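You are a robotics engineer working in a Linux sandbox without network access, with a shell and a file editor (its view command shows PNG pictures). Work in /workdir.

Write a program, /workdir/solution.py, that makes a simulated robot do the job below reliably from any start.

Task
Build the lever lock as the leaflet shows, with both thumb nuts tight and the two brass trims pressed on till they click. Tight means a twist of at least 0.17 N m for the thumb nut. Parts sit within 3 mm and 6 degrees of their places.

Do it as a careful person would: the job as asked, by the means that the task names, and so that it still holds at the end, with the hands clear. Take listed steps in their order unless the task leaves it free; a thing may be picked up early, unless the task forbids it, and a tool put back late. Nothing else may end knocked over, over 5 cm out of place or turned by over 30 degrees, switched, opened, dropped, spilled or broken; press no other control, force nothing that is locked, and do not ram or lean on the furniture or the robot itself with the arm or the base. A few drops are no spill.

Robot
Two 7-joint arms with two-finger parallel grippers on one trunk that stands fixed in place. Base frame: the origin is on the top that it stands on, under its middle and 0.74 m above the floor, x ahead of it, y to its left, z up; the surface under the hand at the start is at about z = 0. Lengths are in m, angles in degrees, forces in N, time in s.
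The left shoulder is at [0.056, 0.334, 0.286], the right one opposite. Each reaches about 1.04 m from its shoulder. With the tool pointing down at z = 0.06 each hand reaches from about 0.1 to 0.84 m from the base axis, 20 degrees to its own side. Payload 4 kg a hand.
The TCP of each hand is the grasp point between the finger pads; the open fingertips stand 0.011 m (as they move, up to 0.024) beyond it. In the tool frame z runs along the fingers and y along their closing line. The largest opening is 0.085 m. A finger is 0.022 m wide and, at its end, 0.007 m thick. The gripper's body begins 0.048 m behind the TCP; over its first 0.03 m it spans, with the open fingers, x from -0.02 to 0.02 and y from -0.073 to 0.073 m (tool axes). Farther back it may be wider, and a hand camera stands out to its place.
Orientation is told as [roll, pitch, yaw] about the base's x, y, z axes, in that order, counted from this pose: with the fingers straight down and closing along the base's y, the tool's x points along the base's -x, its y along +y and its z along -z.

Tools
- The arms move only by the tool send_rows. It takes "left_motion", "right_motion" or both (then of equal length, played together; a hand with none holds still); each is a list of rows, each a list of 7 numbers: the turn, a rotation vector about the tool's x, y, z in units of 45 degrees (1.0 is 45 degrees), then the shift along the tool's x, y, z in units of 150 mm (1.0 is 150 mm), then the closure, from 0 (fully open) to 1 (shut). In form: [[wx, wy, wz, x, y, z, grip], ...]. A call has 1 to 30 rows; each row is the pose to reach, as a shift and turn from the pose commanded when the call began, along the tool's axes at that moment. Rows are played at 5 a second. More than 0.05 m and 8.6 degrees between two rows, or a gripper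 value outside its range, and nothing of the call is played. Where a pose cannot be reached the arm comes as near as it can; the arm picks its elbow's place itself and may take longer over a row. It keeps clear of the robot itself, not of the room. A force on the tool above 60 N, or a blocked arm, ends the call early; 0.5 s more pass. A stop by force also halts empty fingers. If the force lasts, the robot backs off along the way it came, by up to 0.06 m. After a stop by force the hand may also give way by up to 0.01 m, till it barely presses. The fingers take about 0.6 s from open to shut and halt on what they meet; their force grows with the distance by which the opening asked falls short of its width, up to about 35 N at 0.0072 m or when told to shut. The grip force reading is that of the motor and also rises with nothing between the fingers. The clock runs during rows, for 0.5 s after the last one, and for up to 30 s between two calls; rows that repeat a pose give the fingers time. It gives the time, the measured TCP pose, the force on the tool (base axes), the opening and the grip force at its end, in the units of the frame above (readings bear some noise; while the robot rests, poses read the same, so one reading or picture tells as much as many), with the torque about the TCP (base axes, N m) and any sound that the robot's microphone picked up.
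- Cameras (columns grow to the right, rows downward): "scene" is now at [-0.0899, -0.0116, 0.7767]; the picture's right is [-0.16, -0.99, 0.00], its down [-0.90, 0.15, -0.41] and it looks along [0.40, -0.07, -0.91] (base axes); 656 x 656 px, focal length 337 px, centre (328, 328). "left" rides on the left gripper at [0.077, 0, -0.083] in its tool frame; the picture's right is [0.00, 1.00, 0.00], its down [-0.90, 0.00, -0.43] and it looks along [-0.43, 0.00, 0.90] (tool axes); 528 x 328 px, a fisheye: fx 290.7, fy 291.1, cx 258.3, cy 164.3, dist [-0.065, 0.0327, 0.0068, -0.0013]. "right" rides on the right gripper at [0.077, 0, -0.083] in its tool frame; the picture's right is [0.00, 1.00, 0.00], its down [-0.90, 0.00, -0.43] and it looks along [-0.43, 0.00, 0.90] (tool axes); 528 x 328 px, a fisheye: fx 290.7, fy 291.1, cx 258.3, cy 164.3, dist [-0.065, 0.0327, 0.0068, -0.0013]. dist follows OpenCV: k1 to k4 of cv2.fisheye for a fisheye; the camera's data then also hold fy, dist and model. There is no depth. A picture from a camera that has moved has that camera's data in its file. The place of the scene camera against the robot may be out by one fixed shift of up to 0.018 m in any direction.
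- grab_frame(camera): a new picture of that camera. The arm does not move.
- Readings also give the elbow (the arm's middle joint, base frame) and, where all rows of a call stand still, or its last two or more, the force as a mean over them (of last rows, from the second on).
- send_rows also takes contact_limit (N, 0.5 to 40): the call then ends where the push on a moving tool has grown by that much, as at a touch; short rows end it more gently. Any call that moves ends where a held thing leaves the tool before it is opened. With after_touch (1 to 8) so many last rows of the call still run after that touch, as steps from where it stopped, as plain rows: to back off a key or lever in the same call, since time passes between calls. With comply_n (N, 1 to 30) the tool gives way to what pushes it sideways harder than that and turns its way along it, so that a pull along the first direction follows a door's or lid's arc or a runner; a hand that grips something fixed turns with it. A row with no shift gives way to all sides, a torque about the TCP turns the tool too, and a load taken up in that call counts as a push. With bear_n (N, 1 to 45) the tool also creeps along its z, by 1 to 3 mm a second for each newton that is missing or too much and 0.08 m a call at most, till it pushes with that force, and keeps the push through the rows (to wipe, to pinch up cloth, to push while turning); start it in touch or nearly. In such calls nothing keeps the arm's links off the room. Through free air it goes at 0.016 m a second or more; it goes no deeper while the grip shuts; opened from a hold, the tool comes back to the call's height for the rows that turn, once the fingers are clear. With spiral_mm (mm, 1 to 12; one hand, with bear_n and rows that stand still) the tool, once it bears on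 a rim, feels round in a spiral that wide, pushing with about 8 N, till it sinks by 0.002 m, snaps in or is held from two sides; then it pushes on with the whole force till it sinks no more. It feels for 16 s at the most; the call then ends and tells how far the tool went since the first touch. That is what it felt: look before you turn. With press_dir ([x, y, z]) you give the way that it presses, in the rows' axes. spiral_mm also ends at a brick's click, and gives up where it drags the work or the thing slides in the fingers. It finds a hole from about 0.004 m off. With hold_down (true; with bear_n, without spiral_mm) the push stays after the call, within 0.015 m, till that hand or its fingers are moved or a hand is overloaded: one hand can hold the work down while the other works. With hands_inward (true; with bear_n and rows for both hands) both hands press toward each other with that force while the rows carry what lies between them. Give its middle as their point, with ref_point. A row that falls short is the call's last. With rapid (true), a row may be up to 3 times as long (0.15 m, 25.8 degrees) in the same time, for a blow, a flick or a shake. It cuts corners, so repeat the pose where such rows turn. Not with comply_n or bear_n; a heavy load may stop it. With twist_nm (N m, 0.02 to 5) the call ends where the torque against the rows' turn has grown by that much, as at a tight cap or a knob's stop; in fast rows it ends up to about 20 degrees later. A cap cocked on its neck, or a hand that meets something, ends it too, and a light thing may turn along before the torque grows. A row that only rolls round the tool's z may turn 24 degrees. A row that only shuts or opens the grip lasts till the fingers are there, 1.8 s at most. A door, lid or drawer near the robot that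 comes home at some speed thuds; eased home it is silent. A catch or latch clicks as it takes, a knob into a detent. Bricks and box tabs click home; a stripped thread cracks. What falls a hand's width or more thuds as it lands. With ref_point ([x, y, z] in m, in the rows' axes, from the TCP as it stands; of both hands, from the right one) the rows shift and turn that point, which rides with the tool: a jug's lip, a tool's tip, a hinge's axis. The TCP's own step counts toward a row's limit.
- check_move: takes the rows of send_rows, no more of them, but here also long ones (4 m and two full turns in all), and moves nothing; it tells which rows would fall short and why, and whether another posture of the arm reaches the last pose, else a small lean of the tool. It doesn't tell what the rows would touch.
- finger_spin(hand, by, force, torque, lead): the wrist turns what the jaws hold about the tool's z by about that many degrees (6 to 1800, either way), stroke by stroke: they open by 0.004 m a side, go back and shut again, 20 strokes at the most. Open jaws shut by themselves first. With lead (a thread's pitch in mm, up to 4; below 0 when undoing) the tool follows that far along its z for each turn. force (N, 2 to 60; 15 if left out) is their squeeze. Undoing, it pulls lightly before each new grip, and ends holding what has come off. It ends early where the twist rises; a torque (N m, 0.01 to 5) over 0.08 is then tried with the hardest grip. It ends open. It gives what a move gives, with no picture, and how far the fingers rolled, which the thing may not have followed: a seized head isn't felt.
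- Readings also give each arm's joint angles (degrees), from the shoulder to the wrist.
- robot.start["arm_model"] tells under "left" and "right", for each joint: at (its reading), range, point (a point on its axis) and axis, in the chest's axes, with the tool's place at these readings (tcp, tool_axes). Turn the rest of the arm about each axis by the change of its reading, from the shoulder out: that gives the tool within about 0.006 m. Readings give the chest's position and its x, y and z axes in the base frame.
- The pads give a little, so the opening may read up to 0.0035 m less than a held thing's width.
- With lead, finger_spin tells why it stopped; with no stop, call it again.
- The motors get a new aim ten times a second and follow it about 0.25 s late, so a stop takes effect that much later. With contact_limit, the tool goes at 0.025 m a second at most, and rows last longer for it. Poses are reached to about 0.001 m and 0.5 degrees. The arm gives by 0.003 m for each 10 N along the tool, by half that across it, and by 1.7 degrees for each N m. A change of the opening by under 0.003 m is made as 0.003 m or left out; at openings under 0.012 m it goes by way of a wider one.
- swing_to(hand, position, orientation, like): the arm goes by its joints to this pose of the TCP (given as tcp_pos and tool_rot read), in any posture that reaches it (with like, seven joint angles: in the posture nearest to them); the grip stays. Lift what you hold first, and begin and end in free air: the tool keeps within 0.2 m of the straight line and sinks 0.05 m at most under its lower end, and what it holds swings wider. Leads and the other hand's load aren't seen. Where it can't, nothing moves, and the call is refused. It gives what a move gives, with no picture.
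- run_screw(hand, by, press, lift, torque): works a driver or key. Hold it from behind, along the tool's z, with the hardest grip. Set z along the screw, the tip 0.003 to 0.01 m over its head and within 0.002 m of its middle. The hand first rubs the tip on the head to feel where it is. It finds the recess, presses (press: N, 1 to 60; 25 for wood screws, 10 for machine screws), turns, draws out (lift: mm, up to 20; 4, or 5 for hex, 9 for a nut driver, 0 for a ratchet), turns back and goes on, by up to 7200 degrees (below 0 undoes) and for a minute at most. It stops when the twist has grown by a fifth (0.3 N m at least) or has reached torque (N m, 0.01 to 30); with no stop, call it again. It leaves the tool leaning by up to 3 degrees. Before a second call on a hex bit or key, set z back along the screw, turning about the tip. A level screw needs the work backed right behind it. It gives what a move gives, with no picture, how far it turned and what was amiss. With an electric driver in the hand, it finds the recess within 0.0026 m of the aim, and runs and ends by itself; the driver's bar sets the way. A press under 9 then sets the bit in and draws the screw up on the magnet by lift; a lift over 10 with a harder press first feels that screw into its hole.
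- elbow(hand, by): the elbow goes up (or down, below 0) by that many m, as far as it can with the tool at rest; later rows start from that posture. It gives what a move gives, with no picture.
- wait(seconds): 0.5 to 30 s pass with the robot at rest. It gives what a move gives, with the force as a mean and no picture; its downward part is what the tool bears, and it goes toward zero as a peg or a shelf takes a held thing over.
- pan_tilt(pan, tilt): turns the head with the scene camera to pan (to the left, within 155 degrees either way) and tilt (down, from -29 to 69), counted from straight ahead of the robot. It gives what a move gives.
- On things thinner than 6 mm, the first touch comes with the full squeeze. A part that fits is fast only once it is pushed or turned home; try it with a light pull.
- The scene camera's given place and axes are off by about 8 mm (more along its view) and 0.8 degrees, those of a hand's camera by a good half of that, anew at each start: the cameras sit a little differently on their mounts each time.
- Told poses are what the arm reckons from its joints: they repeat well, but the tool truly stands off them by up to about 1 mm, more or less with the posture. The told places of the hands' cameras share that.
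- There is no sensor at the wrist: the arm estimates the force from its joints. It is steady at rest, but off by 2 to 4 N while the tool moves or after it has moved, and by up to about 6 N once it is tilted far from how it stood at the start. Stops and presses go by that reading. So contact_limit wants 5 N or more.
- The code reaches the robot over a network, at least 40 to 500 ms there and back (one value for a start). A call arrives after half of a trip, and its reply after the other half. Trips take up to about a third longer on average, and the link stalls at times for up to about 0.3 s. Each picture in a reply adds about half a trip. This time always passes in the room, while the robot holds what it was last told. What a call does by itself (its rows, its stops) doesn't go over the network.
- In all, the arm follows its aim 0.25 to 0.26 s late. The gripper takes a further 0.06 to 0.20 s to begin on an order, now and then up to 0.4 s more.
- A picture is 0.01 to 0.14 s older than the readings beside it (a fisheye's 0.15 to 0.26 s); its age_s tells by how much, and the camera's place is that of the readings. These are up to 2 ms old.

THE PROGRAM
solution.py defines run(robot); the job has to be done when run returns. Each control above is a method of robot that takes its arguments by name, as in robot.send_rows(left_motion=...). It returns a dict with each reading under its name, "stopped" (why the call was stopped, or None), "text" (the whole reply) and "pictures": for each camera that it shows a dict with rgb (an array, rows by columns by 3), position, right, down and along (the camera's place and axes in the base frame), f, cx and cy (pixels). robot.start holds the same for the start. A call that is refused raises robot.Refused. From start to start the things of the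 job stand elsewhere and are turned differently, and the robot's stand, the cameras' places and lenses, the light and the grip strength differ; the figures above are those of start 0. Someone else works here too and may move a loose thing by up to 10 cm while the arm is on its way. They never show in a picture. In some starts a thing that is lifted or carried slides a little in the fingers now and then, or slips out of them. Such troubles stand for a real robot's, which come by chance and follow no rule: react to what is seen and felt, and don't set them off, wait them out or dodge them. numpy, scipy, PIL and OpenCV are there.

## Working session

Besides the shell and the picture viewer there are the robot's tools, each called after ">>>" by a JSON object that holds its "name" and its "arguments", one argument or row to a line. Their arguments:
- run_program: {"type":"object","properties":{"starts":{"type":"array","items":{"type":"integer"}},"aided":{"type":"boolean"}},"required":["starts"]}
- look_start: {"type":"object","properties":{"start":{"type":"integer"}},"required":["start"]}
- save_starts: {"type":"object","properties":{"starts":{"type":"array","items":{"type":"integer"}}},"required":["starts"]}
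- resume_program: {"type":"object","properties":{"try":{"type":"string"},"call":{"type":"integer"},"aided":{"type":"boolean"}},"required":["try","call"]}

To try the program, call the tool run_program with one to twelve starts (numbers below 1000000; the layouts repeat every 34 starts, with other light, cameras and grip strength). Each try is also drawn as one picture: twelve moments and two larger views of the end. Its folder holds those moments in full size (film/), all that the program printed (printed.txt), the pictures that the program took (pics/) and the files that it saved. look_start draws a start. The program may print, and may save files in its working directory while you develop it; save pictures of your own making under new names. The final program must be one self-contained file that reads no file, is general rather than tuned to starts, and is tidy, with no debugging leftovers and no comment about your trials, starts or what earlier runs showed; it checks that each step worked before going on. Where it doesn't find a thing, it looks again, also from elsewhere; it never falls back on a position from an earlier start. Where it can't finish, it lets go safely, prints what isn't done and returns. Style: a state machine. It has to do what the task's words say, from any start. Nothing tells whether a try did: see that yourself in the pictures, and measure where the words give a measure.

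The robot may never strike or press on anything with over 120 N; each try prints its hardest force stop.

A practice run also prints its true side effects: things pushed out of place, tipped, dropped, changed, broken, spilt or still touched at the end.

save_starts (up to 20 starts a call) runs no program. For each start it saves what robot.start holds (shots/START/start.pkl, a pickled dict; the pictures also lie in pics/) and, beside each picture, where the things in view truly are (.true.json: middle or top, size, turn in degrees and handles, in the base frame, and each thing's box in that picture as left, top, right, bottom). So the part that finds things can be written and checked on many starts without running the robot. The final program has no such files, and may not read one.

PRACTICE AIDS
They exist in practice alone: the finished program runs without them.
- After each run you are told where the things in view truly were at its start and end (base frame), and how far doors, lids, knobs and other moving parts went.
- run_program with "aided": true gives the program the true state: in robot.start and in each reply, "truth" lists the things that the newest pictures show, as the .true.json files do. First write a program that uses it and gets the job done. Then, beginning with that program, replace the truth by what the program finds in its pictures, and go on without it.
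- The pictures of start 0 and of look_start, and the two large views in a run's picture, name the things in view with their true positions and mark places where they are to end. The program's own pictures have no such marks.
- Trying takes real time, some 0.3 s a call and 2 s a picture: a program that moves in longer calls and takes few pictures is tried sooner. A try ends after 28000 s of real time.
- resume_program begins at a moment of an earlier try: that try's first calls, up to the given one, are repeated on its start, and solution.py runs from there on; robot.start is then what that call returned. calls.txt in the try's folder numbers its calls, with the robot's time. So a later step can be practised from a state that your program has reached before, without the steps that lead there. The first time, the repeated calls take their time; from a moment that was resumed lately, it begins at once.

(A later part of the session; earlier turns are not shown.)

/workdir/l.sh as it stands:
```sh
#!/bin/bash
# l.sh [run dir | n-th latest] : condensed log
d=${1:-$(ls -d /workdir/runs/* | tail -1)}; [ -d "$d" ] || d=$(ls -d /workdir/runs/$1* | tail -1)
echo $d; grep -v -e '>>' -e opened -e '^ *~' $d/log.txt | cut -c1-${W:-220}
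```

```bash
cd /workdir && cat src/40_finding.py
```

```text
# ----------------------------------------------------------------------------------------------
# Finding things in pictures
# ----------------------------------------------------------------------------------------------

def case_guesses(picture):
    """Poses at which the picture may show the case, the likeliest first."""
    tiles = np.array(list(itertools.product(range(-100, 900, 130), range(-900, 950, 130), [0])), float)
    tiles = tiles[picture.inside(picture.project(tiles), 10)]
    found = [match(picture, CASE_OUTLINE, [planar(*tile, yaw) for yaw in range(0, 180, 6)], 75)[0] for tile in tiles]
    guesses = []
    for _, pose in sorted(found, key=lambda item: -item[0])[:5]:
        for flip in (0, 180):
            near = match(picture, CASE, [pose @ turn(z=flip + yaw) for yaw in (-3, 0, 3)], 12)[0][1]
            near = fit([picture], CASE, near, [10, 10, 3, 0, 0, 10])
            guesses.append((agreement(picture, CASE, near) + 0.15 * paper_behind(picture, near), near))
    return sorted(guesses, key=lambda item: -item[0])


def paper_behind(picture, case):
    """How bright the picture is where the leaflet stands behind a case in this pose, from 0 to 1."""
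    x, z = np.meshgrid(np.linspace(-180, 180, 19), np.linspace(10, 150, 8))
    pixels = picture.project(apply(case, np.dstack([x, LEAFLET_FOOT + z * np.tan(LEAFLET_SLOPE), z])))
    return float(np.median(picture.sample(pixels).min(2))) / 255


def locate(picture, shape, poses, radius, tint=None, others=(), step=10.0, tries=3):
    """The likeliest few poses of a thing that lies within `radius` of one of these, which are `step` degrees apart."""
    found = []
    for score, pose in match(picture, shape, poses, radius, tint)[:tries]:
        if score < 0.45 and len(poses) > 1 and tint is not None:
            break
        middle = apply(pose, shape.points.mean(0))
        about = [planar(*middle, yaw) @ shift(*-middle) @ pose for yaw in np.array([-0.4, -0.2, 0, 0.2, 0.4]) * step]
        pose = match(picture, shape, about, 6, tint)[0][1] if step else pose
        found.append(fit([picture], shape, pose, [2, 2, 0, 0, 0, 3], shift(*middle), others))
    return found


def large_things(picture, shape):
    """Poses at which a large flat thing may lie anywhere in the picture."""
    rough = match(picture.levelled, shape, [planar(*picture.eye[:2], 0, yaw) for yaw in range(0, 360, 5)], 330)
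    return [locate(picture, shape, [pose @ turn(z=flip) for flip in (0, 180)], 20, step=8, tries=1)[0] for _, pose in rough[:2]]


def patches(picture, colour):
    """Points on the bench where the picture shows patches of this colour, the clearest first."""
    thinnest = np.ones([int({"coil": 3, "steel": 7}.get(colour, 4) / picture.grain) + 1] * 2)
    smooth = cv2.GaussianBlur(cv2.morphologyEx(picture.tint(colour), cv2.MORPH_OPEN, thinnest), (0, 0), 3 / picture.grain)
    rows, columns = np.nonzero((smooth == cv2.dilate(smooth, np.ones((5, 5)))) & (smooth > 0.25))
    order = np.argsort(-smooth[rows, columns])
    points, kept = picture.on_plane(np.c_[columns, rows][order].astype(float), 12), np.zeros((0, 3))
    for point in points[length(points - picture.eye) < 480]:
        if np.all(length(kept - point) > 18):
            kept = np.r_[kept, [point]]
    return kept


def likeness(picture, kind, pose, others=()):
    """How well the picture bears out a part in this pose, by its edges and its colour: 0 to 1."""
    shown = picture.shows(apply(pose, kind.shape.points[::4]), others).mean()
    edges = agreement(picture, kind.shape, pose, others)
    if kind in BOARDS:
        top = np.dstack(np.meshgrid(*np.linspace(kind.shape.low, kind.shape.high, 12)[1:-1, :2].T, BOARD))
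        red, _, blue = np.moveaxis(picture.sample(picture.project(apply(pose, top))), 2, 0)
        edges *= np.interp(np.mean(red > 1.25 * blue), (0.2, 0.5), (0.5, 1.05))
    if shown < 0.3 or kind.colour is None or kind is KEY:
        return (1.5 if kind is KEY else 1.3) * edges * min(1.0, 0.2 + shown)
    body, tint = picture.silhouette(kind.shape, pose), picture.tint(kind.colour)
    rim = int(2 * picture.focal[0] / length(pose[:3, 3] - picture.eye)) + 1
    around = cv2.dilate(body, None, iterations=2 * rim) > cv2.dilate(body, None, iterations=rim // 2)
    colour = tint[body > 0].mean() - (0.5 if kind is FOLLOWER else 1) * tint[around].mean()
    return float(colour if kind is SPRING else (edges + colour) / 2) * min(1.0, 0.2 + shown)


def see_case(picture, guess, radius, others=(), shape=CASE):
    """The case's pose in the picture, sought within `radius` of the guess, and how well it fits."""
    if radius:
        yaws = np.arange(-(radius // 6), radius // 6 + 1) * 2
        guess = match(picture, CASE, [guess @ turn(z=yaw) for yaw in yaws], radius)[0][1]
    for spread in ([5, 5, 3, 0.5, 0.5, 3], [2, 2, 1, 0.3, 0.3, 1]):
        guess = fit([picture], shape, guess, spread, others=others)
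    return guess, agreement(picture, shape, guess, others)


def see_held(picture, kind, held):
    """The pose, in the tool's axes, of a part that was last known to be held in the given one; and how well it fits."""
    grip, pose = picture.tool @ shift(z=tip_depth(picture.opening) - 5), picture.tool @ held
    guesses = [pose, *slides(picture, kind.shape, pose, grip)]
    fits = [fit([picture], kind.shape, guess, [1, 0.4, 0.7, 0.5, 1, 2], grip) for guess in guesses]
    worths = [likeness(picture, kind, pose) + 0.08 * (rank == 0) for rank, pose in enumerate(fits)]
    note("held", np.array(worths))
    pose = fits[np.argmax(worths)]
    if kind is KNOB:
        pose = max((pose @ turn(z=yaw) for yaw in range(-45, 45, 3)), key=lambda pose: agreement(picture, KNOB_SPINDLE, pose, [(KNOB_HEAD, pose)]))
        pose = fit([picture], KNOB.shape, pose, [0.3, 0.3, 0.3, 0.2, 0.2, 3], pose)
    return inverse(picture.tool) @ pose, max(worths)


class Part:
    """A part as it was last seen, from where, and how sure that sighting is."""

    def __init__(self, kind, pose, worth=1.0, eye=None):
        self.kind, self.pose, self.worth = kind, pose, worth
        self.eye = self.middle + 200 * UP if eye is None else eye

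    @property
    def distance(self):
        return length(self.eye - self.middle)

    def seated(self, height):
        """The pose on the same line of sight in which the part rests at this height."""
        ray = self.eye - self.middle
        return shift(*ray * (height - apply(self.pose, self.kind.shape.points)[:, 2].min()) / ray[2]) @ self.pose

    @property
    def middle(self):
        return apply(self.pose, self.kind.middle)

    @property
    def points(self):
        return apply(self.pose, self.kind.shape.points[::3])

    def covers(self, picture, point):
        """Whether the picture shows this part where it would show the point."""
        return Delaunay(picture.project(self.points)).find_simplex(picture.project(point)) >= 0

    def overlaps(self, other):
        if length(self.middle - other.middle) > self.kind.radius + other.kind.radius:
            return False
        if (self.kind in BOARDS and other.kind.colour) or (other.kind in BOARDS and self.kind.colour):
            return False
        return any(np.mean(Delaunay(a.points[:, :2]).find_simplex(b.points[:, :2]) >= 0) > 0.2
                   for a, b in ((self, other), (other, self)))


class Bench:
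    """What is known of the bench: the case with the parts fitted so far, the boards and the loose parts."""

    SURE, DOUBTFUL = 0.55, 0.3

    def __init__(self, case, room):
        self.case, self.room = case, room
        self.fitted, self.loose, self.refuted = [], [], []

    @property
    def wanted(self):
        return BOARDS + [kind for kind, _ in STEPS[len(self.fitted):]]

    def of_kind(self, *kinds):
        return [part for part in self.loose if part.kind in kinds]

    def missing(self):
        """The kinds of which not all parts have been seen for sure."""
        sure = [part.kind for part in self.loose if part.worth > self.SURE]
        return [kind for kind in dict.fromkeys(self.wanted) if sure.count(kind) < self.wanted.count(kind)]

    def lock(self):
        """The case and the fitted parts, as shapes with their poses."""
        return [(CASE, self.case), *((kind.shape, self.case @ place) for kind, place in self.fitted)]

    def assembly(self):
        return Assembly([(CASE, np.eye(4)), *((kind.shape, place) for kind, place in self.fitted)])

    def spots(self):
        """A grid of points over the part of the bench where parts may lie."""
        spots = apply(self.case, grid(range(-480, 401, 30), range(-330, 391, 30), 8))
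        return spots[(self.room.workplace(spots) > 10) & (self.room.robot(spots) > 10)]

    def things(self, without=None):
        """The lock and the loose parts, as shapes with their poses."""
        return self.lock() + [(part.kind.shape, part.pose) for part in self.loose if part is not without]

    def ours(self, points):
        """Which points lie on this kit's share of the bench."""
        x, y, _ = np.moveaxis(apply(self.room.back, points), -1, 0)
        return (x > -500) & (x < 410) & (y > -365) & (self.room.workplace(points) > -5) & (self.room.robot(points) > 0)

    def in_case(self, points):
        return np.all(np.abs(apply(inverse(self.case), points)[..., :2]) < (85, 73), -1)

    def support(self, kind, eye, point):
        """The heights at which a part seen from the eye in line with the point may rest, the likeliest first."""
        for board in self.of_kind(*BOARDS):
            top, shape = 2 * BOARD if board.kind is LEVER_BOARD and kind in LEVERS else BOARD, board.kind.shape
            share = (top + kind.middle[2] - point[2]) / (eye[2] - point[2])
            local = apply(inverse(board.pose), point + (eye - point) * share)
            inside = min(*(local - shape.low)[:2], *(shape.high - local)[:2])
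            if inside > -4:
                return [top] if inside > 4 else [top, 0]
        return [0]

    def share_shown(self, picture, part):
        points = part.points[::5]
        tall = [(other.kind.shape, other.pose) for other in self.of_kind(KNOB) if not other.overlaps(part)]
        return np.mean(picture.shows(points, [(CASE, self.case), *tall]) & self.room.in_sight(picture.eye, points, picture.balls))

    def rate(self, picture, kind, pose):
        part = Part(kind, pose, 0.0, picture.eye)
        if self.ours(part.points).mean() > 0.6 and self.in_case(part.points).mean() < 0.3:
            clear = self.room.in_sight(picture.eye, part.points[::5], picture.balls).mean()
            part.worth = likeness(picture, kind, pose, [(CASE, self.case)]) * (1 + clear) / 2
        return part

    def track(self, picture, part):
        """The part as the picture shows it, if it has hardly moved."""
        kind = part.kind
        if kind is KEY and tilt_of(part.pose) < 20 and self.of_kind(KEY_BOARD):
            pose = self.of_kind(KEY_BOARD)[0].pose @ KEY_STAND
            return self.rate(picture, KEY, fit([picture], KEY.shape, pose, [0.5, 0.5, 0, 0, 0, 1]))
        pose = locate(picture, kind.shape, [part.pose], 6, picture.tint(kind.colour), [(CASE, self.case)], step=8 if kind.radius > 30 else 20)[0]
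        return self.rate(picture, kind, pose)

    def recognise(self, picture, kind, point):
        """The part of this kind that best explains the patch at the point."""
        found = [Part(kind, np.eye(4), 0.0)]
        for height, (rank, rest) in itertools.product(self.support(kind, picture.eye, point), enumerate(kind.rests)):
            turns = kind.turns if abs(rest[2, 2]) > 0.99 else 1
            yaws = np.arange(0, 360 / turns, 15 if kind.radius < 25 else 10) if turns < ROUND else [0]
            middle = picture.on_plane(picture.project(point), height + apply(rest, kind.middle)[2])
            poses = [planar(*middle[:2], height, yaw) @ rest for yaw in yaws]
            for pose in locate(picture, kind.shape, poses, kind.radius, picture.tint(kind.colour), [(CASE, self.case)],
                               step=12 * (turns < ROUND), tries=2):
                found.append(self.rate(picture, kind, pose))
                found[-1].worth -= 0.05 * (rank > 0)
        return max(found, key=lambda part: part.worth)

    def search(self, picture, kinds):
        """Adds the parts of these kinds that the picture shows in places not yet accounted for."""
        for kind in kinds:
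            if kind.colour is None:
                self.add([self.rate(picture, kind, pose) for pose in large_things(picture, kind.shape)])
        if KEY in kinds and self.of_kind(KEY_BOARD):
            self.add([self.track(picture, Part(KEY, KEY_STAND))])
        for colour in COLOURS:
            if any(kind.colour == colour and kind is not KEY for kind in kinds):
                alike = [kind for kind in dict.fromkeys(self.wanted) if kind.colour == colour and kind is not KEY]
                points = patches(picture, colour)
                points = points[self.ours(points) & ~self.in_case(points) & picture.shows(points, [(CASE, self.case)])]
                for point in points[self.room.in_sight(picture.eye, points, picture.balls)][:12]:
                    sure = [part for part in self.loose if part.worth > self.SURE and part.kind not in BOARDS]
                    if not any(part.covers(picture, point) for part in sure):
                        self.add([self.recognise(picture, kind, point) for kind in alike])

    def add(self, sightings):
        """Keeps the surest sightings that do not overlap, as many of each kind as are wanted."""
        sightings, self.loose = self.loose + sightings, []
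        for part in sorted(sightings, key=lambda part: -part.worth):
            room = self.wanted.count(part.kind) > len(self.of_kind(part.kind))
            refuted = any(old.kind is part.kind and length(old.middle - part.middle) < 15 for old in self.refuted)
            least = self.SURE if refuted else self.DOUBTFUL
            if room and part.worth > least and not any(part.overlaps(other) for other in self.loose):
                self.loose.append(part)

    def refute(self, part):
        """Forgets a part that is not where it was thought to be."""
        self.loose = [other for other in self.loose if other is not part]
        self.refuted.append(part)

    def observe(self, picture, settled=None):
        """Checks the known parts that the picture shows, but for the settled one, and looks for the missing ones."""
        for part in sorted(self.loose, key=lambda part: part.kind not in BOARDS):
            distance = length(part.middle - picture.eye)
            if part is not settled and distance < max(part.distance, 260) and self.share_shown(picture, part) > 0.85:
                now = self.track(picture, part)
                if now.worth > min(part.worth, self.SURE) and now.distance < part.distance + 40:
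                    part.pose, part.worth, part.eye = now.pose, now.worth, now.eye
                elif now.worth < self.DOUBTFUL + 0.1:
                    part.worth = min(part.worth, self.DOUBTFUL + 0.01)
        sought = []
        while kinds := [kind for kind in self.missing() if kind not in sought]:
            self.search(picture, kinds)
            sought += kinds
        for part in self.loose:
            heights = self.support(part.kind, part.eye, part.middle)
            if part.kind.colour and part is not settled and all(length(part.seated(z) - part.pose).max() > 1 for z in heights):
                part.pose = part.seated(heights[0])
```

```bash
cd /workdir && cat src/70_planning.py
```

```text
# ----------------------------------------------------------------------------------------------
# Choosing how to hold a part so that it can be both taken and put in its place
# ----------------------------------------------------------------------------------------------

class Relief:
    """The heights of the things round a spot, each widened by a margin."""

    CELL, HALF = 0.5, 150

    def __init__(self, centre, things):
        self.corner, size = centre[:2] - self.HALF, int(2 * self.HALF / self.CELL)
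        outlines = []
        for shape, pose in things:
            pose = pose @ inverse(shape.drawn)
            for rings, hole in shape.solids:
                rings = apply(pose, rings)
                for band in () if hole else zip(rings, rings[1:]):
                    cells = np.round((np.array(band)[..., :2] - self.corner) / self.CELL * 16).astype(np.int32)
                    flat = cells if abs(pose[2, 2]) > 0.99 else [cv2.convexHull(cells.reshape(-1, 2))]
                    outlines += [(np.array(band)[..., 2].max(), outline) for outline in flat]
        self.maps = {0: np.zeros((size, size), np.float32)}
        for height, outline in sorted(outlines, key=lambda item: item[0]):
            cv2.fillPoly(self.maps[0], [outline], float(height), shift=4)

    def headroom(self, points, margin=0):
        """How far the points could sink before one of them meets something."""
        if margin not in self.maps:
            side = 2 * round(margin / self.CELL) + 1
            self.maps[margin] = cv2.dilate(self.maps[0], cv2.getStructuringElement(cv2.MORPH_ELLIPSE, (side, side)))
        cells = np.clip(((points[..., :2] - self.corner) / self.CELL + 0.5).astype(int), 0, len(self.maps[0]) - 1)
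        return (points[..., 2] - self.maps[margin][cells[..., 1], cells[..., 0]]).min(-1)


# Ways to hold a part, as arrays: the tool's poses in the part's axes, the part's widths and the costs.
Holds = collections.namedtuple("Holds", "tools widths costs")
Stand = collections.namedtuple("Stand", "cost tool opening pose")
Plan = collections.namedtuple("Plan", "cost part arm held width take put final")

LEANS = [0, *(sign * lean for lean in (5, 10, 15, 20, *range(28, 180, 8)) for sign in (1, -1))]
STEEPEST = 60.5
STROKE = 96


def holds_from(rows):
    return Holds(*map(np.array, zip(*rows)))


@functools.cache
def holds_of(kind):
    """All ways to hold the part; those that have less of it between the pads cost more."""
    rows = []
    for grip, side, lean in itertools.product(kind.grips, (-90, 90)[:1 + kind.turns % 2], LEANS):
        tool = tool_at(grip.point, grip.yaw + side, lean)
        for (rank, share), across in itertools.product(enumerate((1, 0.78, 0.57, 0.42, 0.25)), (0, 4, -4, 7.5, -7.5)):
            if grip.depth * share > 2:
                rows.append((tool @ shift(across, 0, grip.depth * share - tip_depth(grip.width)), grip.width,
                             grip.cost + 0.6 * rank + abs(across) / 5))
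    return holds_from(rows)


def load_of(kind, held):
    """Balls round a part that is held in this pose of the tool's axes."""
    box = np.array(list(itertools.product(*np.linspace(kind.shape.points.min(0), kind.shape.points.max(0), 3).T)))
    return np.c_[apply(held, box), np.full(len(box), 4)]


def strokes(nut, tool):
    """The poses between which the tool turns to run the nut down."""
    return [about(nut, share * STROKE) @ tool for share in (-0.5, 0, 0.5)]


class Site:
    """A pose at which a part is to be taken or put, among the things round it.

    At its `seat` in the lock a steep slant costs more, and a nut needs room for the hand's strokes.
    Only the holds with the indices `among` are thought of."""

    def __init__(self, room, kind, pose, things, holds, seat=False, among=slice(None)):
        self.room, self.kind, self.holds, self.seat = room, kind, holds, seat
        self.around, self.own = (Relief(apply(pose, kind.middle), some) for some in (things, [(kind.shape, pose)]))
        self.poses, self.known, self.unreached = pose @ np.array(kind.twins), {}, set()
        slants = np.full((len(holds.costs), len(self.poses)), np.inf)
        slants[among] = self._slants(self.poses @ holds.tools[among, None], holds.widths[among, None])
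        self.costs = slants / 12 + (np.maximum(slants - 20, 0) / 6 if seat else 0)
        self.floors = self.costs.min(1)
        self.fingers = functools.cache(self._fingers)

    def _slants(self, tools, widths):
        """How much each of these tool poses slants; infinite where it is plainly of no use."""
        slants = np.degrees(np.arccos(np.clip(-tools[..., 2, 2], -1, 1)))
        usable = (slants <= STEEPEST) & (np.abs(tools[..., 2, 1]) < 0.55)
        for width in np.unique(widths):
            some = usable & (widths == width)
            points = hand_corners(width + 1.5) @ tools[some][:, :3, :3].transpose(0, 2, 1) + tools[some][:, None, :3, 3]
            usable[some] = np.minimum(self.around.headroom(points), self.own.headroom(points)) > 0
        return np.where(usable, slants, np.inf)

    def _fingers(self, hold, twin):
        """The cost of the cramped room that the fingers have here, and how far to open them; None if they have none."""
        tool, width = self.poses[twin] @ self.holds.tools[hold], self.holds.widths[hold]
        if self.own.headroom(apply(tool, hand_points(width + 1.5))) < 0:
            return None
        for cost, spare, margin in ((0, 10, 3), (0.3, 6, 2.5), (0.8, 4.5, 1.5), (1.6, 4, 0.5), (3, 3, 0), (6, 1, 0)):
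            points = apply(tool, hand_points(width, width + spare))
            if self.around.headroom(points, margin) > 0.4 and self.own.headroom(points[-2 * len(FINGER_BODY.points):]) > 0:
                if self.room.clearance(points[::7]) > margin:
                    return cost, max(width + max(spare, 3), 12.5)
        return None

    def reached(self, arm, stand):
        """Whether the arm can come down to this stand."""
        tool = stand.tool
        attitude = arm.side, *np.round(tool[:3, :3] * 20).ravel()
        if attitude not in self.unreached:
            turns = strokes(stand.pose, tool) if self.seat and self.kind is NUT else []
            if self.room.stance(arm.limb, [raised(tool, load_of(self.kind, inverse(tool) @ stand.pose)), tool, *turns]):
                return True
        self.unreached.add(attitude)
        return False

    def stand(self, arm, hold):
        """The best way for this arm to stand here with the hold of this index; None if there is none."""
        if (arm.side, hold) not in self.known:
            options = []
            for twin in np.flatnonzero(np.isfinite(self.costs[hold])):
                tool = self.poses[twin] @ self.holds.tools[hold]
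                bend = arm.limb.bend(tool)
                room = self.fingers(hold, twin) if 22 < bend < 146 else None
                if room:
                    ease = max(0, 45 - bend) / 15 + max(0, bend - 135) / 10 + abs(arm.limb.sketch(tool)[6]) / 400
                    options.append(Stand(room[0] + ease + self.costs[hold, twin], tool, room[1], self.poses[twin]))
            options.sort(key=lambda option: option.cost)
            self.known[arm.side, hold] = next((option for option in options if self.reached(arm, option)), None)
        return self.known[arm.side, hold]

    def handy(self, arms):
        """Indices of the best holds that can be used here, one for each arm and attitude of the tool."""
        found = {}
        for hold in np.argsort(self.holds.costs + self.floors)[:np.isfinite(self.floors).sum()]:
            for arm in arms:
                attitude = arm.side, *np.round(self.holds.tools[hold, :3, :3], 2).ravel()
                if len(found.setdefault(attitude, [])) < 8 and self.stand(arm, hold):
                    found[attitude].append(hold)
        return np.unique([hold for holds in found.values() for hold in holds]).astype(int)


def best_plan(arms, part, here, there, limit=np.inf):
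    """The cheapest way under the limit for one arm to bring the part from one site to the other, or None."""
    best, holds = None, here.holds
    floors = holds.costs + here.floors + there.floors
    for hold in np.argsort(floors):
        if floors[hold] >= limit:
            break
        for arm in arms:
            put = there.stand(arm, hold)
            take = put and here.stand(arm, hold)
            if take and holds.costs[hold] + take.cost + put.cost < limit:
                limit = holds.costs[hold] + take.cost + put.cost
                best = Plan(limit, part, arm, inverse(holds.tools[hold]), holds.widths[hold], take, put, there.seat)
    return best


class Planner:
    def __init__(self, bench):
        self.bench = bench

    def site(self, part, pose, holds=None, **options):
        return Site(self.bench.room, part.kind, pose, self.bench.things(part), holds or holds_of(part.kind), **options)

    def free_spots(self, part):
        """Places on the bench where the part can be set down, those with most room and nearest the case first."""
        spots = apply(self.bench.case, grid(range(-400, 341, 30), range(-280, 181, 30), 0))
        things = [apply(self.bench.case, CASE.points[::5]), *(other.points for other in self.bench.loose if other is not part)]
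        room = self.bench.room
        gaps = np.min([cdist(spots[:, :2], np.concatenate(things)[:, :2]).min(1), room.workplace(spots),
                       room.robot(spots + 100 * UP) - 40], 0) - part.kind.radius
        covered = np.any([Delaunay(points[:, :2]).find_simplex(spots[:, :2]) >= 0 for points in things], 0)
        costs = length(spots - self.bench.case[:3, 3]) - 5 * np.minimum(gaps, 50)
        kept = np.zeros((0, 3))
        for index in np.argsort(costs):
            if gaps[index] > 12 and not covered[index] and np.all(length(kept - spots[index]) > 80):
                kept = np.r_[kept, spots[index, None]]
        return kept

    def stops(self, part, spot):
        """The poses in which the part can rest at this spot."""
        return [planar(*spot, yaw) @ rest for rest in part.kind.rests
                for yaw in range(0, 360 // (part.kind.turns if abs(rest[2, 2]) > 0.99 else 1), 45)]

    def plan(self, arms, parts, goal):
        """How to bring one of the parts to the goal, or else to a stop on the way; None if there is no way."""
        there = self.site(parts[0], goal, seat=True)
        heres, best = [self.site(part, part.pose) for part in parts], None
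        for part, here in zip(parts, heres):
            best = best_plan(arms, part, here, there, best.cost if best else np.inf) or best
        if best and best.cost < 10:
            return best
        puts, limit = there.handy(arms), best.cost - 3 if best else np.inf
        for part, here in zip(parts, heres):
            takes = here.handy(arms)
            for count, spot in enumerate(self.free_spots(part)[:8] if len(takes) and len(puts) else []):
                if best and count > 1:
                    break
                for stop in self.stops(part, spot):
                    second = best_plan(arms, part, self.site(part, stop, among=puts), there, limit)
                    first = second and best_plan(arms, part, here, self.site(part, stop, among=takes), limit - second.cost)
                    if first:
                        best, limit = first, first.cost + second.cost - 1
        return best

    def stand(self, plan, pose, seat=False):
        """The stand for the plan's arm and hold with the part in this pose; None if there is none."""
        holds = holds_from([(inverse(plan.held), plan.width, 0)])
        return self.site(plan.part, pose, holds, seat=seat).stand(plan.arm, 0)

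    def way_down(self, plan):
        """The plan changed so that it sets the held part down on the bench; None if that cannot be done."""
        for lift, spot in itertools.product((0, 4, 10), self.free_spots(plan.part)[:8]):
            stands = [self.stand(plan, shift(z=lift) @ stop) for stop in self.stops(plan.part, spot)]
            if any(stands):
                return plan._replace(put=min(filter(None, stands), key=lambda stand: stand.cost), final=False)
        return None

    def poke(self, arms, part):
        """An arm, the first if it will do, and the tool's pose with its shut fingertips on the middle of a fitted part."""
        top = *part.kind.middle[:2], part.kind.shape.high[2] + 1
        holds = holds_from([(tool_at(top, yaw, lean) @ shift(-11 * np.sign(lean), 0, -tip_depth(0)), 0, 0)
                            for yaw in range(0, 360 // part.kind.turns, 30) for lean in LEANS[:11]])
        site = Site(self.bench.room, part.kind, part.pose, self.bench.things(), holds)
        options = [(stand.cost + rank, arm, stand.tool) for rank, arm in enumerate(arms)
                   for hold in range(len(holds.costs)) if (stand := site.stand(arm, hold))]
        if not options:
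            raise NoWay("no hand gets there to press")
        return min(options, key=lambda option: option[0])[1:]
```

>>> {"name": "run_program", "arguments": {
  "starts": [28,6]
}}

```text
start 28: the program ran to its end; ended at 1612 s after 845 calls; force stops 0; side effects: none; picture: runs/021_start28/film.png
truly, at the start (base frame, m): latch bolt middle [0.218, 0.053, 0.009], turned 77.0 degrees; latch spring middle [0.28, 0.051, 0.007], turned -44.0 degrees; latch follower middle [0.208, -0.062, 0.011], turned 142.0 degrees; snib slide middle [0.138, 0.178, 0.01], turned -120.0 degrees; dead bolt middle [0.282, -0.086, 0.012], turned 80.0 degrees; red lever plate middle [0.427, 0.191, 0.018], turned 5.0 degrees; blue lever plate middle [0.525, 0.143, 0.018], turned 5.0 degrees; yellow lever plate middle [0.333, 0.183, 0.018], turned 5.0 degrees; green lever plate middle [0.338, 0.128, 0.018], turned 5.0 degrees; purple lever plate middle [0.431, 0.135, 0.018], turned 5.0 degrees; key barrel middle [0.045, 0.118, 0.011], turned -26.0 degrees; spacer sleeve middle [0.683, 0.256, 0.013], turned -132.0 degrees; spacer sleeve middle [0.539, -0.039, 0.013], turned 117.0 degrees; clear lock plate middle [0.709, -0.093, 0.009], turned -52.0 degrees; spindle knob middle [0.715, 0.071, 0.034], turned 78.0 degrees; lever key middle [0.619, 0.175, 0.044], turned 1.0 degrees
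truly, at the end (base frame, m): latch bolt middle [0.378, 0.024, 0.031], turned -1.0 degrees; latch spring middle [0.46, 0.028, 0.029], turned -1.0 degrees; latch follower middle [0.436, -0.005, 0.033], turned 0.0 degrees; snib slide middle [0.485, -0.039, 0.032], turned 0.0 degrees; dead bolt middle [0.365, -0.015, 0.034], turned 0.0 degrees; red lever plate middle [0.383, -0.015, 0.028], turned 0.0 degrees; blue lever plate middle [0.383, -0.015, 0.032], turned -1.0 degrees; yellow lever plate middle [0.383, -0.015, 0.036], turned 0.0 degrees; green lever plate middle [0.383, -0.015, 0.04], turned 0.0 degrees; purple lever plate middle [0.383, -0.015, 0.044], turned 0.0 degrees; key barrel middle [0.388, -0.041, 0.033], turned 1.0 degrees; spacer sleeve middle [0.47, 0.005, 0.035], turned -133.0 degrees; spacer sleeve middle [0.354, -0.047, 0.035], turned 136.0 degrees; clear lock plate middle [0.411, -0.007, 0.056], turned 0.0 degrees; spindle knob middle [0.715, 0.071, 0.034], turned 78.0 degrees; lever key middle [0.619, 0.175, 0.044], turned 1.0 degrees
thumb nut: it did not run down tight
thumb nut: it does not go into its place
thumb nut: it does not go into its place
thumb nut: it does not go into its place
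thumb nut: it does not go into its place
thumb nut: it does not go into its place
thumb nut: it does not go into its place
thumb nut: it does not go into its place
thumb nut: too many tries to take it anew
Not done: thumb nut, thumb nut, oval trim, round trim, key, knob

start 6: the program ran to its end; ended at 1935 s after 979 calls; force stops 0; side effects: none; picture: runs/021_start6/film.png
truly, at the start (base frame, m): latch bolt middle [0.317, 0.114, 0.009], turned -136.0 degrees; latch spring middle [0.355, -0.352, 0.007], turned -131.0 degrees; latch follower middle [0.116, 0.233, 0.011], turned 59.0 degrees; snib slide middle [0.277, 0.015, 0.01], turned 146.0 degrees; dead bolt middle [0.103, 0.171, 0.012], turned -4.0 degrees; red lever plate middle [0.484, -0.112, 0.018], turned -94.0 degrees; blue lever plate middle [0.421, -0.201, 0.018], turned -94.0 degrees; yellow lever plate middle [0.492, -0.018, 0.018], turned -94.0 degrees; green lever plate middle [0.436, -0.014, 0.018], turned -94.0 degrees; purple lever plate middle [0.428, -0.108, 0.018], turned -94.0 degrees; key barrel middle [0.222, 0.11, 0.011], turned -39.0 degrees; spacer sleeve middle [0.173, -0.122, 0.013], turned 64.0 degrees; spacer sleeve middle [0.363, -0.236, 0.013], turned -58.0 degrees; clear lock plate middle [0.216, -0.391, 0.009], turned -126.0 degrees; spindle knob middle [0.458, -0.48, 0.034], turned -22.0 degrees; lever key middle [0.471, -0.315, 0.044], turned -90.0 degrees
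truly, at the end (base frame, m): latch bolt middle [0.324, -0.078, 0.031], turned -90.0 degrees; latch spring middle [0.328, -0.161, 0.029], turned -90.0 degrees; latch follower middle [0.295, -0.135, 0.033], turned -91.0 degrees; snib slide middle [0.261, -0.185, 0.032], turned -90.0 degrees; dead bolt middle [0.285, -0.064, 0.034], turned -90.0 degrees; red lever plate middle [0.285, -0.083, 0.028], turned -91.0 degrees; blue lever plate middle [0.285, -0.083, 0.032], turned -90.0 degrees; yellow lever plate middle [0.285, -0.083, 0.036], turned -90.0 degrees; green lever plate middle [0.285, -0.082, 0.04], turned -90.0 degrees; purple lever plate middle [0.285, -0.082, 0.044], turned -90.0 degrees; key barrel middle [0.259, -0.088, 0.033], turned -90.0 degrees; spacer sleeve middle [0.253, -0.054, 0.035], turned 75.0 degrees; spacer sleeve middle [0.305, -0.17, 0.035], turned -98.0 degrees; clear lock plate middle [0.293, -0.11, 0.056], turned -90.0 degrees; spindle knob middle [0.458, -0.48, 0.034], turned -22.0 degrees; lever key middle [0.471, -0.315, 0.044], turned -90.0 degrees
spring: the fingers did not close on it
green lever: it slipped out of the left hand
thumb nut: it did not run down tight
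thumb nut: it does not go into its place
thumb nut: it does not go into its place
thumb nut: it slipped out of the right hand
thumb nut: it does not go into its place
thumb nut: it does not go into its place
thumb nut: it does not go into its place
thumb nut: it does not go into its place
thumb nut: it does not go into its place
thumb nut: it does not go into its place
thumb nut: too many tries to take it anew
Not done: thumb nut, thumb nut, oval trim, round trim, key, knob
```

```bash
cd /workdir; W=170 ./l.sh runs/021_start28 | head -230
```

```text
runs/021_start28
2 18s case [410.45 -7.02 -0.33] 0.06 0.74
2 18s cpu 32.23
4 41s scan 624 199 ['key board', 'follower', 'sleeve', 'key barrel', 'clear plate', 'thumb nut', 'oval trim', 'key', 'knob']
6 57s scan 425 164 ['follower', 'sleeve', 'key barrel', 'thumb nut', 'oval trim']
8 70s scan 261 102 ['sleeve']
10 83s scan 159 51 []
10 83s cpu 37.25
10 83s plan spring left 7.31 True 0.00 0.00 0.01 6.09
13 102s close look 0.72 [-0.25 -2.75 -0.00] [0.00 -0.00 -4.75]
16 108s down [0.24 -0.14 -0.20] 22.80 22.60
17 110s closed 13.30 12.80 [0.30 -2.00 1.30]
24 122s held [0.55 0.33 0.17 0.17]
24 122s align 0.64 [0.11 0.16 0.45] held 0.55 [0.01 0.07 -0.10] [-0.00 0.67 -0.44]
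27 130s insert [-0.01 0.02 8.85] [0.40 -0.70 3.10]
29 131s held [0.56 0.17 0.35 0.46]
29 131s align 0.67 [0.16 0.19 0.33] held 0.56 [0.12 -0.01 -0.04] [0.00 0.38 -0.78]
31 139s insert [-0.71 0.04 -0.52] [0.70 -1.00 4.70]
37 145s inspect 0.71 0.60 0.77 [0.06 -0.35 -0.11] [-0.00 -0.10 -1.66]
37 145s plan latch bolt right 3.04 True 0.00 0.00 0.02 1.72
43 159s close look 0.84 [-0.73 0.05 0.00] [-0.00 0.00 -0.16]
46 167s down [0.13 0.05 0.12] 18.00 17.80
47 168s closed 8.10 8.00 [-2.40 -0.80 1.50]
54 179s held [0.56 0.48 0.42 0.47]
54 179s align 0.66 [-0.46 -0.11 0.91] held 0.56 [0.40 0.40 -0.06] [0.19 0.43 -0.55]
56 186s insert [0.05 -0.26 -0.97] [-1.50 -0.20 -0.50]
62 192s inspect 0.66 0.74 0.86 [0.08 -0.03 -0.47] [0.15 -0.09 -0.14]
62 192s plan snib right 0.42 True 0.00 0.00 0.28 0.14
66 200s close look 0.77 [-0.01 -0.19 -0.00] [-0.00 0.00 0.38]
69 207s down [-0.14 -0.53 -0.10] 38.00 37.70
70 208s closed 28.10 28.00 [-1.30 1.30 1.10]
76 222s held [0.72 0.64 0.64 0.62]
76 222s align 0.65 [-0.01 -0.39 0.17] held 0.72 [0.08 0.00 0.02] [-0.45 0.82 0.20]
78 230s insert [-0.08 -0.20 -0.93] [-1.30 0.50 2.70]
84 236s inspect 0.64 0.63 0.56 [-0.11 0.26 -0.03] [0.19 -0.02 -0.44]
84 236s plan follower right 0.30 True 0.00 0.00 0.04 0.26
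88 243s close look 0.52 [0.14 0.22 0.00] [-0.00 0.00 -0.02]
91 249s down [0.51 -0.13 -0.16] 31.80 31.80
92 251s closed 22.60 21.80 [-2.60 1.30 0.10]
98 265s held [0.71 0.59 0.51 0.48]
98 265s align 0.68 [-0.13 0.32 0.78] held 0.71 [0.76 -0.03 -0.91] [-0.02 -0.09 1.14]
100 270s insert [0.22 -0.17 -0.17] [-1.40 0.00 1.50]
106 277s inspect 0.67 0.56 0.72 [0.03 0.29 -0.14] [0.24 0.22 -0.35]
106 277s plan dead bolt right 3.06 True 0.00 0.00 0.14 0.93
110 289s close look 0.77 [-0.06 0.91 -0.00] [0.00 -0.00 -0.10]
113 296s down [-0.56 0.09 0.10] 38 37.70
114 298s closed 28.10 28 [-1.60 1.40 -1.00]
120 308s held [0.68 0.60 0.60 0.54]
120 308s align 0.63 [-0.03 -0.36 0.86] held 0.68 [-0.47 -0.14 0.95] [0.07 -0.15 0.28]
122 315s insert [-0.34 0.13 -1.86] [-2.90 0.00 -1.20]
128 322s inspect 0.66 0.72 0.63 [-0.17 0.30 -0.82] [-0.12 -1.02 0.25]
128 322s plan red lever left 1.59 True 0.00 0.00 0.07 0.12
131 327s close look 0.83 [0.44 1.50 0.00] [-0.00 0.00 0.18]
134 334s down [-0.12 0.07 -0.07] 36 35.50
135 335s closed 25.90 26 [1.90 -1.00 1.50]
143 348s held [0.88 0.79 0.81 0.73]
143 348s align 0.54 [0.23 0.34 0.68] held 0.88 [-0.11 -0.22 0.08] [0.07 -0.20 0.30]
145 354s insert [-0.22 0.06 -2.02] [2.10 -1.60 0.90]
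151 361s inspect 0.59 0.74 0.79 [0.27 -0.13 -0.08] [-0.00 0.24 0.46]
151 361s plan blue lever left 1.89 True 0.00 0.00 0.37 0.12
155 366s close look 0.84 [0.76 1.53 0.00] [-0.00 -0.00 0.18]
158 373s down [-0.15 -0.42 -0.27] 36 35.50
159 375s closed 25.90 26 [1.30 -2.40 2.00]
165 382s held [0.92 0.81 0.84 0.73]
165 382s align 0.55 [0.36 0.51 0.46] held 0.92 [-0.03 0.04 0.03] [0.05 -0.23 -0.21]
167 388s insert [-0.59 -0.05 -1.67] [0.20 -1.80 -0.80]
173 394s inspect 0.62 0.74 0.81 [0.04 -0.33 -0.20] [-0.13 -0.01 -0.55]
173 394s plan yellow lever left 1.61 True 0.00 0.00 0.09 0.12
177 400s close look 0.88 [0.23 0.12 -0.00] [-0.00 -0.00 -0.09]
180 406s down [-0.16 0.16 -0.48] 36 36.30
181 408s closed 25.90 26 [-0.50 -2.00 2.00]
187 416s held [0.86 0.78 0.80 0.73]
187 416s align 0.53 [0.35 0.38 0.46] held 0.86 [0.14 -0.19 0.12] [0.12 -0.64 0.44]
189 421s insert [-0.17 -0.06 -1.57] [-0.40 -1.80 1.00]
195 428s inspect 0.62 0.80 0.86 [0.28 -0.31 -0.32] [0.09 -0.08 -0.11]
195 428s plan green lever left 1.63 True 0.00 0.00 0.11 0.12
199 433s close look 0.85 [0.02 0.04 0.00] [0.00 0.00 -0.17]
202 439s down [-0.15 0.15 -0.57] 36 36.30
203 440s closed 25.90 26 [0.00 -1.70 0.60]
209 448s held [0.97 0.89 0.84 0.85]
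209 448s align 0.52 [0.10 0.23 0.45] held 0.97 [0.70 -0.09 0.14] [0.13 0.24 0.25]
211 452s insert [-0.12 0.05 -1.58] [0.00 -1.00 1.50]
217 459s inspect 0.60 0.80 0.88 [0.19 -0.32 0.11] [-0.04 -0.19 -0.13]
217 459s plan purple lever left 1.60 True 0.00 0.00 0.08 0.12
221 465s close look 0.82 [0.08 -0.10 -0.00] [0.00 -0.00 -0.32]
224 471s down [-0.14 0.04 0.13] 36 36.30
225 472s closed 25.90 26 [1.50 -1.70 1.30]
231 480s held [0.87 0.79 0.77 0.75]
231 480s align 0.50 [0.36 0.15 0.62] held 0.87 [-0.18 0.24 -0.11] [0.02 -0.10 -0.50]
233 484s insert [0.09 -0.20 -2.28] [0.50 -2.10 0.80]
239 490s inspect 0.58 0.66 0.80 [-0.19 -0.26 -0.44] [0.06 -0.33 -0.38]
239 490s plan sleeve right 1.22 True 0.00 0.00 0.01 0.00
244 500s close look 0.73 [-1.57 0.67 0.00] [-0.00 -0.00 -3.95]
247 506s down [0.13 0.23 0.04] 24.30 24.40
248 508s closed 15.20 14.30 [-3.00 -0.60 -0.50]
254 516s held [0.58 0.55 0.49 0.47]
254 516s align 0.52 [-0.23 -0.20 0.20] held 0.58 [0.38 0.01 -0.27] [-0.23 0.34 0.24]
256 524s insert [0.06 0.41 -0.35] [-1.20 0.80 2.30]
262 530s inspect 0.56 0.83 0.59 [0.05 0.56 0.37] [0.05 -0.23 0.08]
262 530s plan sleeve left 0.11 True 0.00 0.00 0.02 0.10
265 537s close look 0.63 [-0.15 1.06 0.00] [0.00 0.00 -8.09]
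268 543s down [-0.08 0.10 -0.18] 24.30 24.40
269 544s closed 15.20 14.30 [1.10 -0.90 1.90]
277 556s held [0.37 0.26 0.21 0.27]
277 556s align 0.62 [-0.00 0.58 -0.03] held 0.37 [0.12 0.11 -0.09] [0.07 0.18 0.08]
279 564s insert [0.19 0.17 -2.16] [1.40 -2.20 2.20]
285 571s inspect 0.60 0.69 0.38 [-0.03 0.26 0.21] [-0.45 0.26 -0.51]
285 571s plan key barrel right 1.82 True 0.00 0.00 0.10 1.72
289 580s close look 0.78 [0.96 0.51 0.00] [0.00 0.00 7.92]
292 586s down [0.48 0.40 -0.11] 27.80 27.80
293 587s closed 17.00 17.80 [-3.00 0.80 -0.30]
302 604s held [0.86 0.52 0.54 0.76]
302 604s align 0.57 [-0.19 0.15 0.79] held 0.86 [0.09 0.01 0.04] [0.14 0.69 0.17]
304 610s insert [0.27 0.24 -1.06] [-1.90 1.60 3.10]
310 617s inspect 0.56 0.81 0.74 [0.26 0.97 0.23] [-0.09 0.24 1.31]
310 617s plan clear plate right 1.62 True 5.00 5.00 1.08 0.54
314 628s close look 0.91 [-1.10 -0.65 0.00] [-0.00 0.00 -0.02]
317 635s down [-0.04 0.51 0.36] 23.80 23.70
318 636s closed 14.10 13.80 [-1.50 -1.00 2.00]
324 646s held [0.75 0.69 0.65 0.64]
324 646s align 0.38 [0.25 -0.01 0.29] held 0.75 [0.39 -0.02 -0.06] [-0.05 -0.16 -0.17]
327 653s insert [0.21 0.50 0.11] [-0.90 2.10 -0.30]
333 660s inspect 0.41 0.67 0.88 [0.08 -0.04 -0.30] [-0.27 -0.01 -0.02]
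333 660s plan thumb nut right 0.02 True 0.00 0.00 0.02 0.00
337 669s close look 0.90 [-0.57 0.10 -0.00] [0.00 -0.00 -8.56]
340 674s down [-0.33 0.42 -0.19] 33.40 33.30
341 676s closed 22.90 23.40 [-1.60 0.50 0.00]
347 686s held [0.89 0.81 0.76 0.79]
347 686s align 0.45 [0.08 -0.12 0.43] held 0.89 [0.56 0.01 -0.79] [0.07 -0.50 -0.07]
350 691s insert [-0.19 0.44 7.59] [-1.70 1.00 0.10]
354 702s ~stroke 7.32 -48.11 0 -0.11 [-0.90 1.00 -0.70]
357 711s ~stroke 7.05 -48.21 0 -0.03 [-4.90 1.50 0.20]
360 720s ~stroke 6.79 -47.91 0 0.03 [-0.50 -0.80 1.10]
363 727s !! send_rows stopped in row 6 (right hand): the torque grew by the amount asked; the commanded pose is now the measured one []
363 727s ~stroke 6.68 11.69 1 -0.20 [-1.50 1.60 -0.80]
366 734s ~stroke 6.42 -47.61 0 -0.11 [-1.10 0.40 0.60]
369 745s ~stroke 6.15 -47.91 0 -0.03 [-3.70 1.70 0.30]
372 755s ~stroke 5.89 -47.91 0 -0.03 [-1.10 1.00 0.90]
375 762s !! send_rows stopped in row 5 (right hand): the torque grew by the amount asked; the commanded pose is now the measured one []
375 762s ~stroke 5.83 27.99 1 -0.07 [-2.00 -0.30 -0.70]
378 770s ~stroke 5.56 -47.71 0 -0.08 [-4.10 1.80 0.60]
381 778s ~stroke 5.30 -47.71 0 -0.09 [-0.50 0.40 1.40]
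384 787s ~stroke 5.03 -47.81 0 0.05 [-0.50 0.20 0.80]
387 796s ~stroke 4.77 -47.71 0 0.07 [-1.50 -0.20 2.30]
390 804s ~stroke 4.50 -47.91 0 0.01 [-0.90 -0.20 0.00]
393 813s ~stroke 4.23 -47.61 0 -0.07 [-1.40 0.70 -0.20]
396 822s ~stroke 3.97 -47.62 0 0.02 [-0.70 1.30 1.50]
399 832s ~stroke 3.70 -47.91 0 0.00 [-0.80 0.10 0.30]
402 840s ~stroke 3.44 -47.91 0 -0.08 [-1.60 1.30 1.00]
405 849s ~stroke 3.17 -48.01 0 0.07 [3.60 -0.60 -1.10]
408 859s ~stroke 2.90 -48.01 0 0.00 [1.90 -0.70 -0.20]
411 868s ~stroke 2.64 -48.11 0 0.15 [2.70 -1.30 0.80]
414 876s ~stroke 2.37 -47.91 0 -0.06 [2.10 0.10 0.60]
417 885s ~stroke 2.10 -48.01 0 0.02 [3.40 -0.90 0.60]
420 894s ~stroke 1.84 -47.92 0 0.01 [2.40 0.00 0.20]
423 902s ~stroke 1.57 -47.41 0 0.29 [-0.20 -3.60 2.50]
426 911s ~stroke 1.31 -47.32 0 0.32 [-0.10 -1.80 1.60]
429 919s ~stroke 1.04 -47.51 0 0.25 [-2.30 -2.50 0.50]
432 928s ~stroke 0.78 -47.11 0 0.17 [-0.50 -3.30 2.60]
435 937s ~stroke 0.51 -47.11 0 0.42 [-0.50 -2.50 1.10]
438 946s ~stroke 0.25 -47.11 0 0.40 [0.10 -2.70 -0.30]
441 954s ~stroke -0.01 -46.91 0 0.34 [1.10 -1.20 1.50]
444 963s ~stroke -0.28 -47.11 0 0.18 [1.30 -0.90 4.60]
447 972s ~stroke -0.54 -47.01 0 0.38 [0.00 -2.60 4.10]
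450 981s ~stroke -0.81 -46.81 0 0.46 [-0.70 -3.80 4.60]
453 991s ~stroke -1.07 -46.71 0 0.38 [-0.40 -2.70 3.50]
456 999s ~stroke -1.33 -46.72 0 0.38 [0.30 -1.00 5.90]
459 1008s ~stroke -1.60 -47.02 0 0.25 [-0.50 -4.30 5.00]
462 1017s ~stroke -1.86 -46.62 0 0.49 [0.60 -2.30 5.10]
465 1026s ~stroke -2.12 -46.91 0 0.33 [0.20 -4.70 1.90]
468 1035s ~stroke -2.39 -46.92 0 0.36 [0.50 -4.20 6.20]
471 1044s ~stroke -2.65 -46.92 0 0.43 [1.00 -5.40 3.30]
474 1053s ~stroke -2.91 -47.12 0 0.41 [1.00 -4.90 4.30]
477 1062s ~stroke -3.18 -47.31 0 0.27 [1.90 -3.50 2.40]
480 1071s ~stroke -3.44 -47.12 0 0.31 [0.50 -4.70 4.80]
483 1080s ~stroke -3.71 -47.02 0 0.27 [0.70 -4.90 2.50]
486 1089s ~stroke -3.97 -47.02 0 0.47 [1.40 -3.90 6.40]
489 1098s ~stroke -4.24 -47.31 0 0.15 [-0.10 -3.50 4.00]
490 1100s TROUBLE screw it did not run down tight
492 1102s plan thumb nut right 3.01 True 0.00 0.00 0.00 3.00
492 1102s cpu 16.58
495 1123s close look 0.00 [0.68 -0.49 0.00] [-0.00 -0.00 -7.49]
498 1127s scan 58 56 ['thumb nut']
498 1127s plan thumb nut left 0.87 True 0.00 0.00 0.05 0.02
502 1136s close look 0.94 [0.85 0.67 -0.00] [0.00 -0.00 16.25]
505 1142s down [0.64 0.44 -0.49] 33.40 33.70
506 1144s closed 23.30 23.40 [-0.50 -1.60 2.60]
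512 1152s held [0.72 0.64 0.65 0.64]
512 1152s align 0.43 [0.23 0.62 0.70] held 0.72 [-0.73 -0.06 -0.48] [-0.00 -0.44 0.07]
515 1157s insert [-0.40 -0.55 13.59] [1.00 -0.80 1.90]
517 1158s held [0.77 0.67 0.69 0.61]
517 1158s align 0.44 [0.29 0.69 0.66] held 0.77 [0.15 -0.06 -0.27] [-0.00 -0.14 0.05]
520 1163s insert [0.13 0.40 13.82] [-0.30 -0.40 0.90]
522 1164s held [0.75 0.66 0.67 0.59]
522 1164s align 0.44 [0.17 0.65 0.65] held 0.75 [0.04 -0.00 -0.03] [0.04 -0.05 -0.05]
525 1169s insert [0.26 0.51 14.16] [1.40 -1.00 2.00]
527 1170s held [0.77 0.68 0.69 0.61]
527 1170s align 0.45 [0.02 0.50 0.44] held 0.77 [0.04 0.03 -0.14] [0.04 -0.02 -0.03]
530 1175s insert [0.46 0.01 14.36] [0.20 -0.70 2.40]
532 1176s held [0.70 0.63 0.62 0.62]
532 1176s align 0.44 [0.48 0.61 0.62] held 0.70 [0.03 0.00 -0.12] [-0.04 0.07 0.08]
535 1181s insert [0.79 -0.84 14.25] [-0.30 -1.60 1.60]
536 1182s TROUBLE insert it does not go into its place
543 1192s insert [-0.12 -0.02 1.44] [0.20 -2.80 1.30]
547 1197s plan thumb nut right 0.01 True 0.00 0.00 0.00 0.00
552 1206s close look 0.87 [0.66 0.99 0.00] [0.00 0.00 -4.31]
555 1212s down [0.12 0.01 -0.59] 33.40 33.70
556 1214s closed 23.30 23.40 [0.00 1.00 0.20]
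562 1221s held [0.79 0.68 0.65 0.67]
562 1221s align 0.44 [-0.03 -0.02 0.42] held 0.79 [0.24 0.01 -0.33] [-0.10 -0.34 0.07]
565 1226s insert [0.62 0.09 13.78] [-1.00 -0.90 -0.10]
567 1227s held [0.81 0.73 0.65 0.69]
567 1227s align 0.44 [-0.07 0.09 0.54] held 0.81 [0.24 -0.01 -0.35] [-0.01 -0.03 0.08]
570 1232s insert [0.24 0.18 13.93] [-1.60 -1.50 0.30]
572 1233s held [0.83 0.75 0.71 0.69]
572 1233s align 0.44 [0.07 0.05 0.82] held 0.83 [0.19 -0.04 -0.30] [-0.07 0.05 0.07]
575 1238s insert [-0.17 0.12 13.93] [-1.30 -1.40 0.10]
577 1239s held [0.82 0.74 0.70 0.74]
577 1239s align 0.44 [0.39 0.09 0.58] held 0.82 [0.18 -0.04 -0.25] [0.03 -0.04 0.06]
580 1244s insert [-0.07 0.44 14.43] [-1.50 -0.70 0.80]
582 1245s held [0.81 0.73 0.69 0.69]
582 1245s align 0.44 [0.41 0.21 0.88] held 0.81 [0.01 -0.02 -0.06] [0.02 -0.16 -0.07]
585 1250s insert [0.04 0.34 14.05] [-2.10 -1.20 0.30]
586 1251s TROUBLE insert it does not go into its place
593 1261s insert [-0.02 0.34 1.19] [-0.60 -1.70 0.70]
597 1266s plan thumb nut right 0.01 True 0.00 0.00 0.00 0.00
601 1270s close look 0.86 [0.49 0.19 0.00] [-0.00 -0.00 7.62]
604 1276s down [-0.47 -0.28 0.02] 33.40 33.70
605 1277s closed 23.30 23.40 [-0.90 -0.50 2.80]
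611 1286s held [0.84 0.75 0.70 0.72]
```

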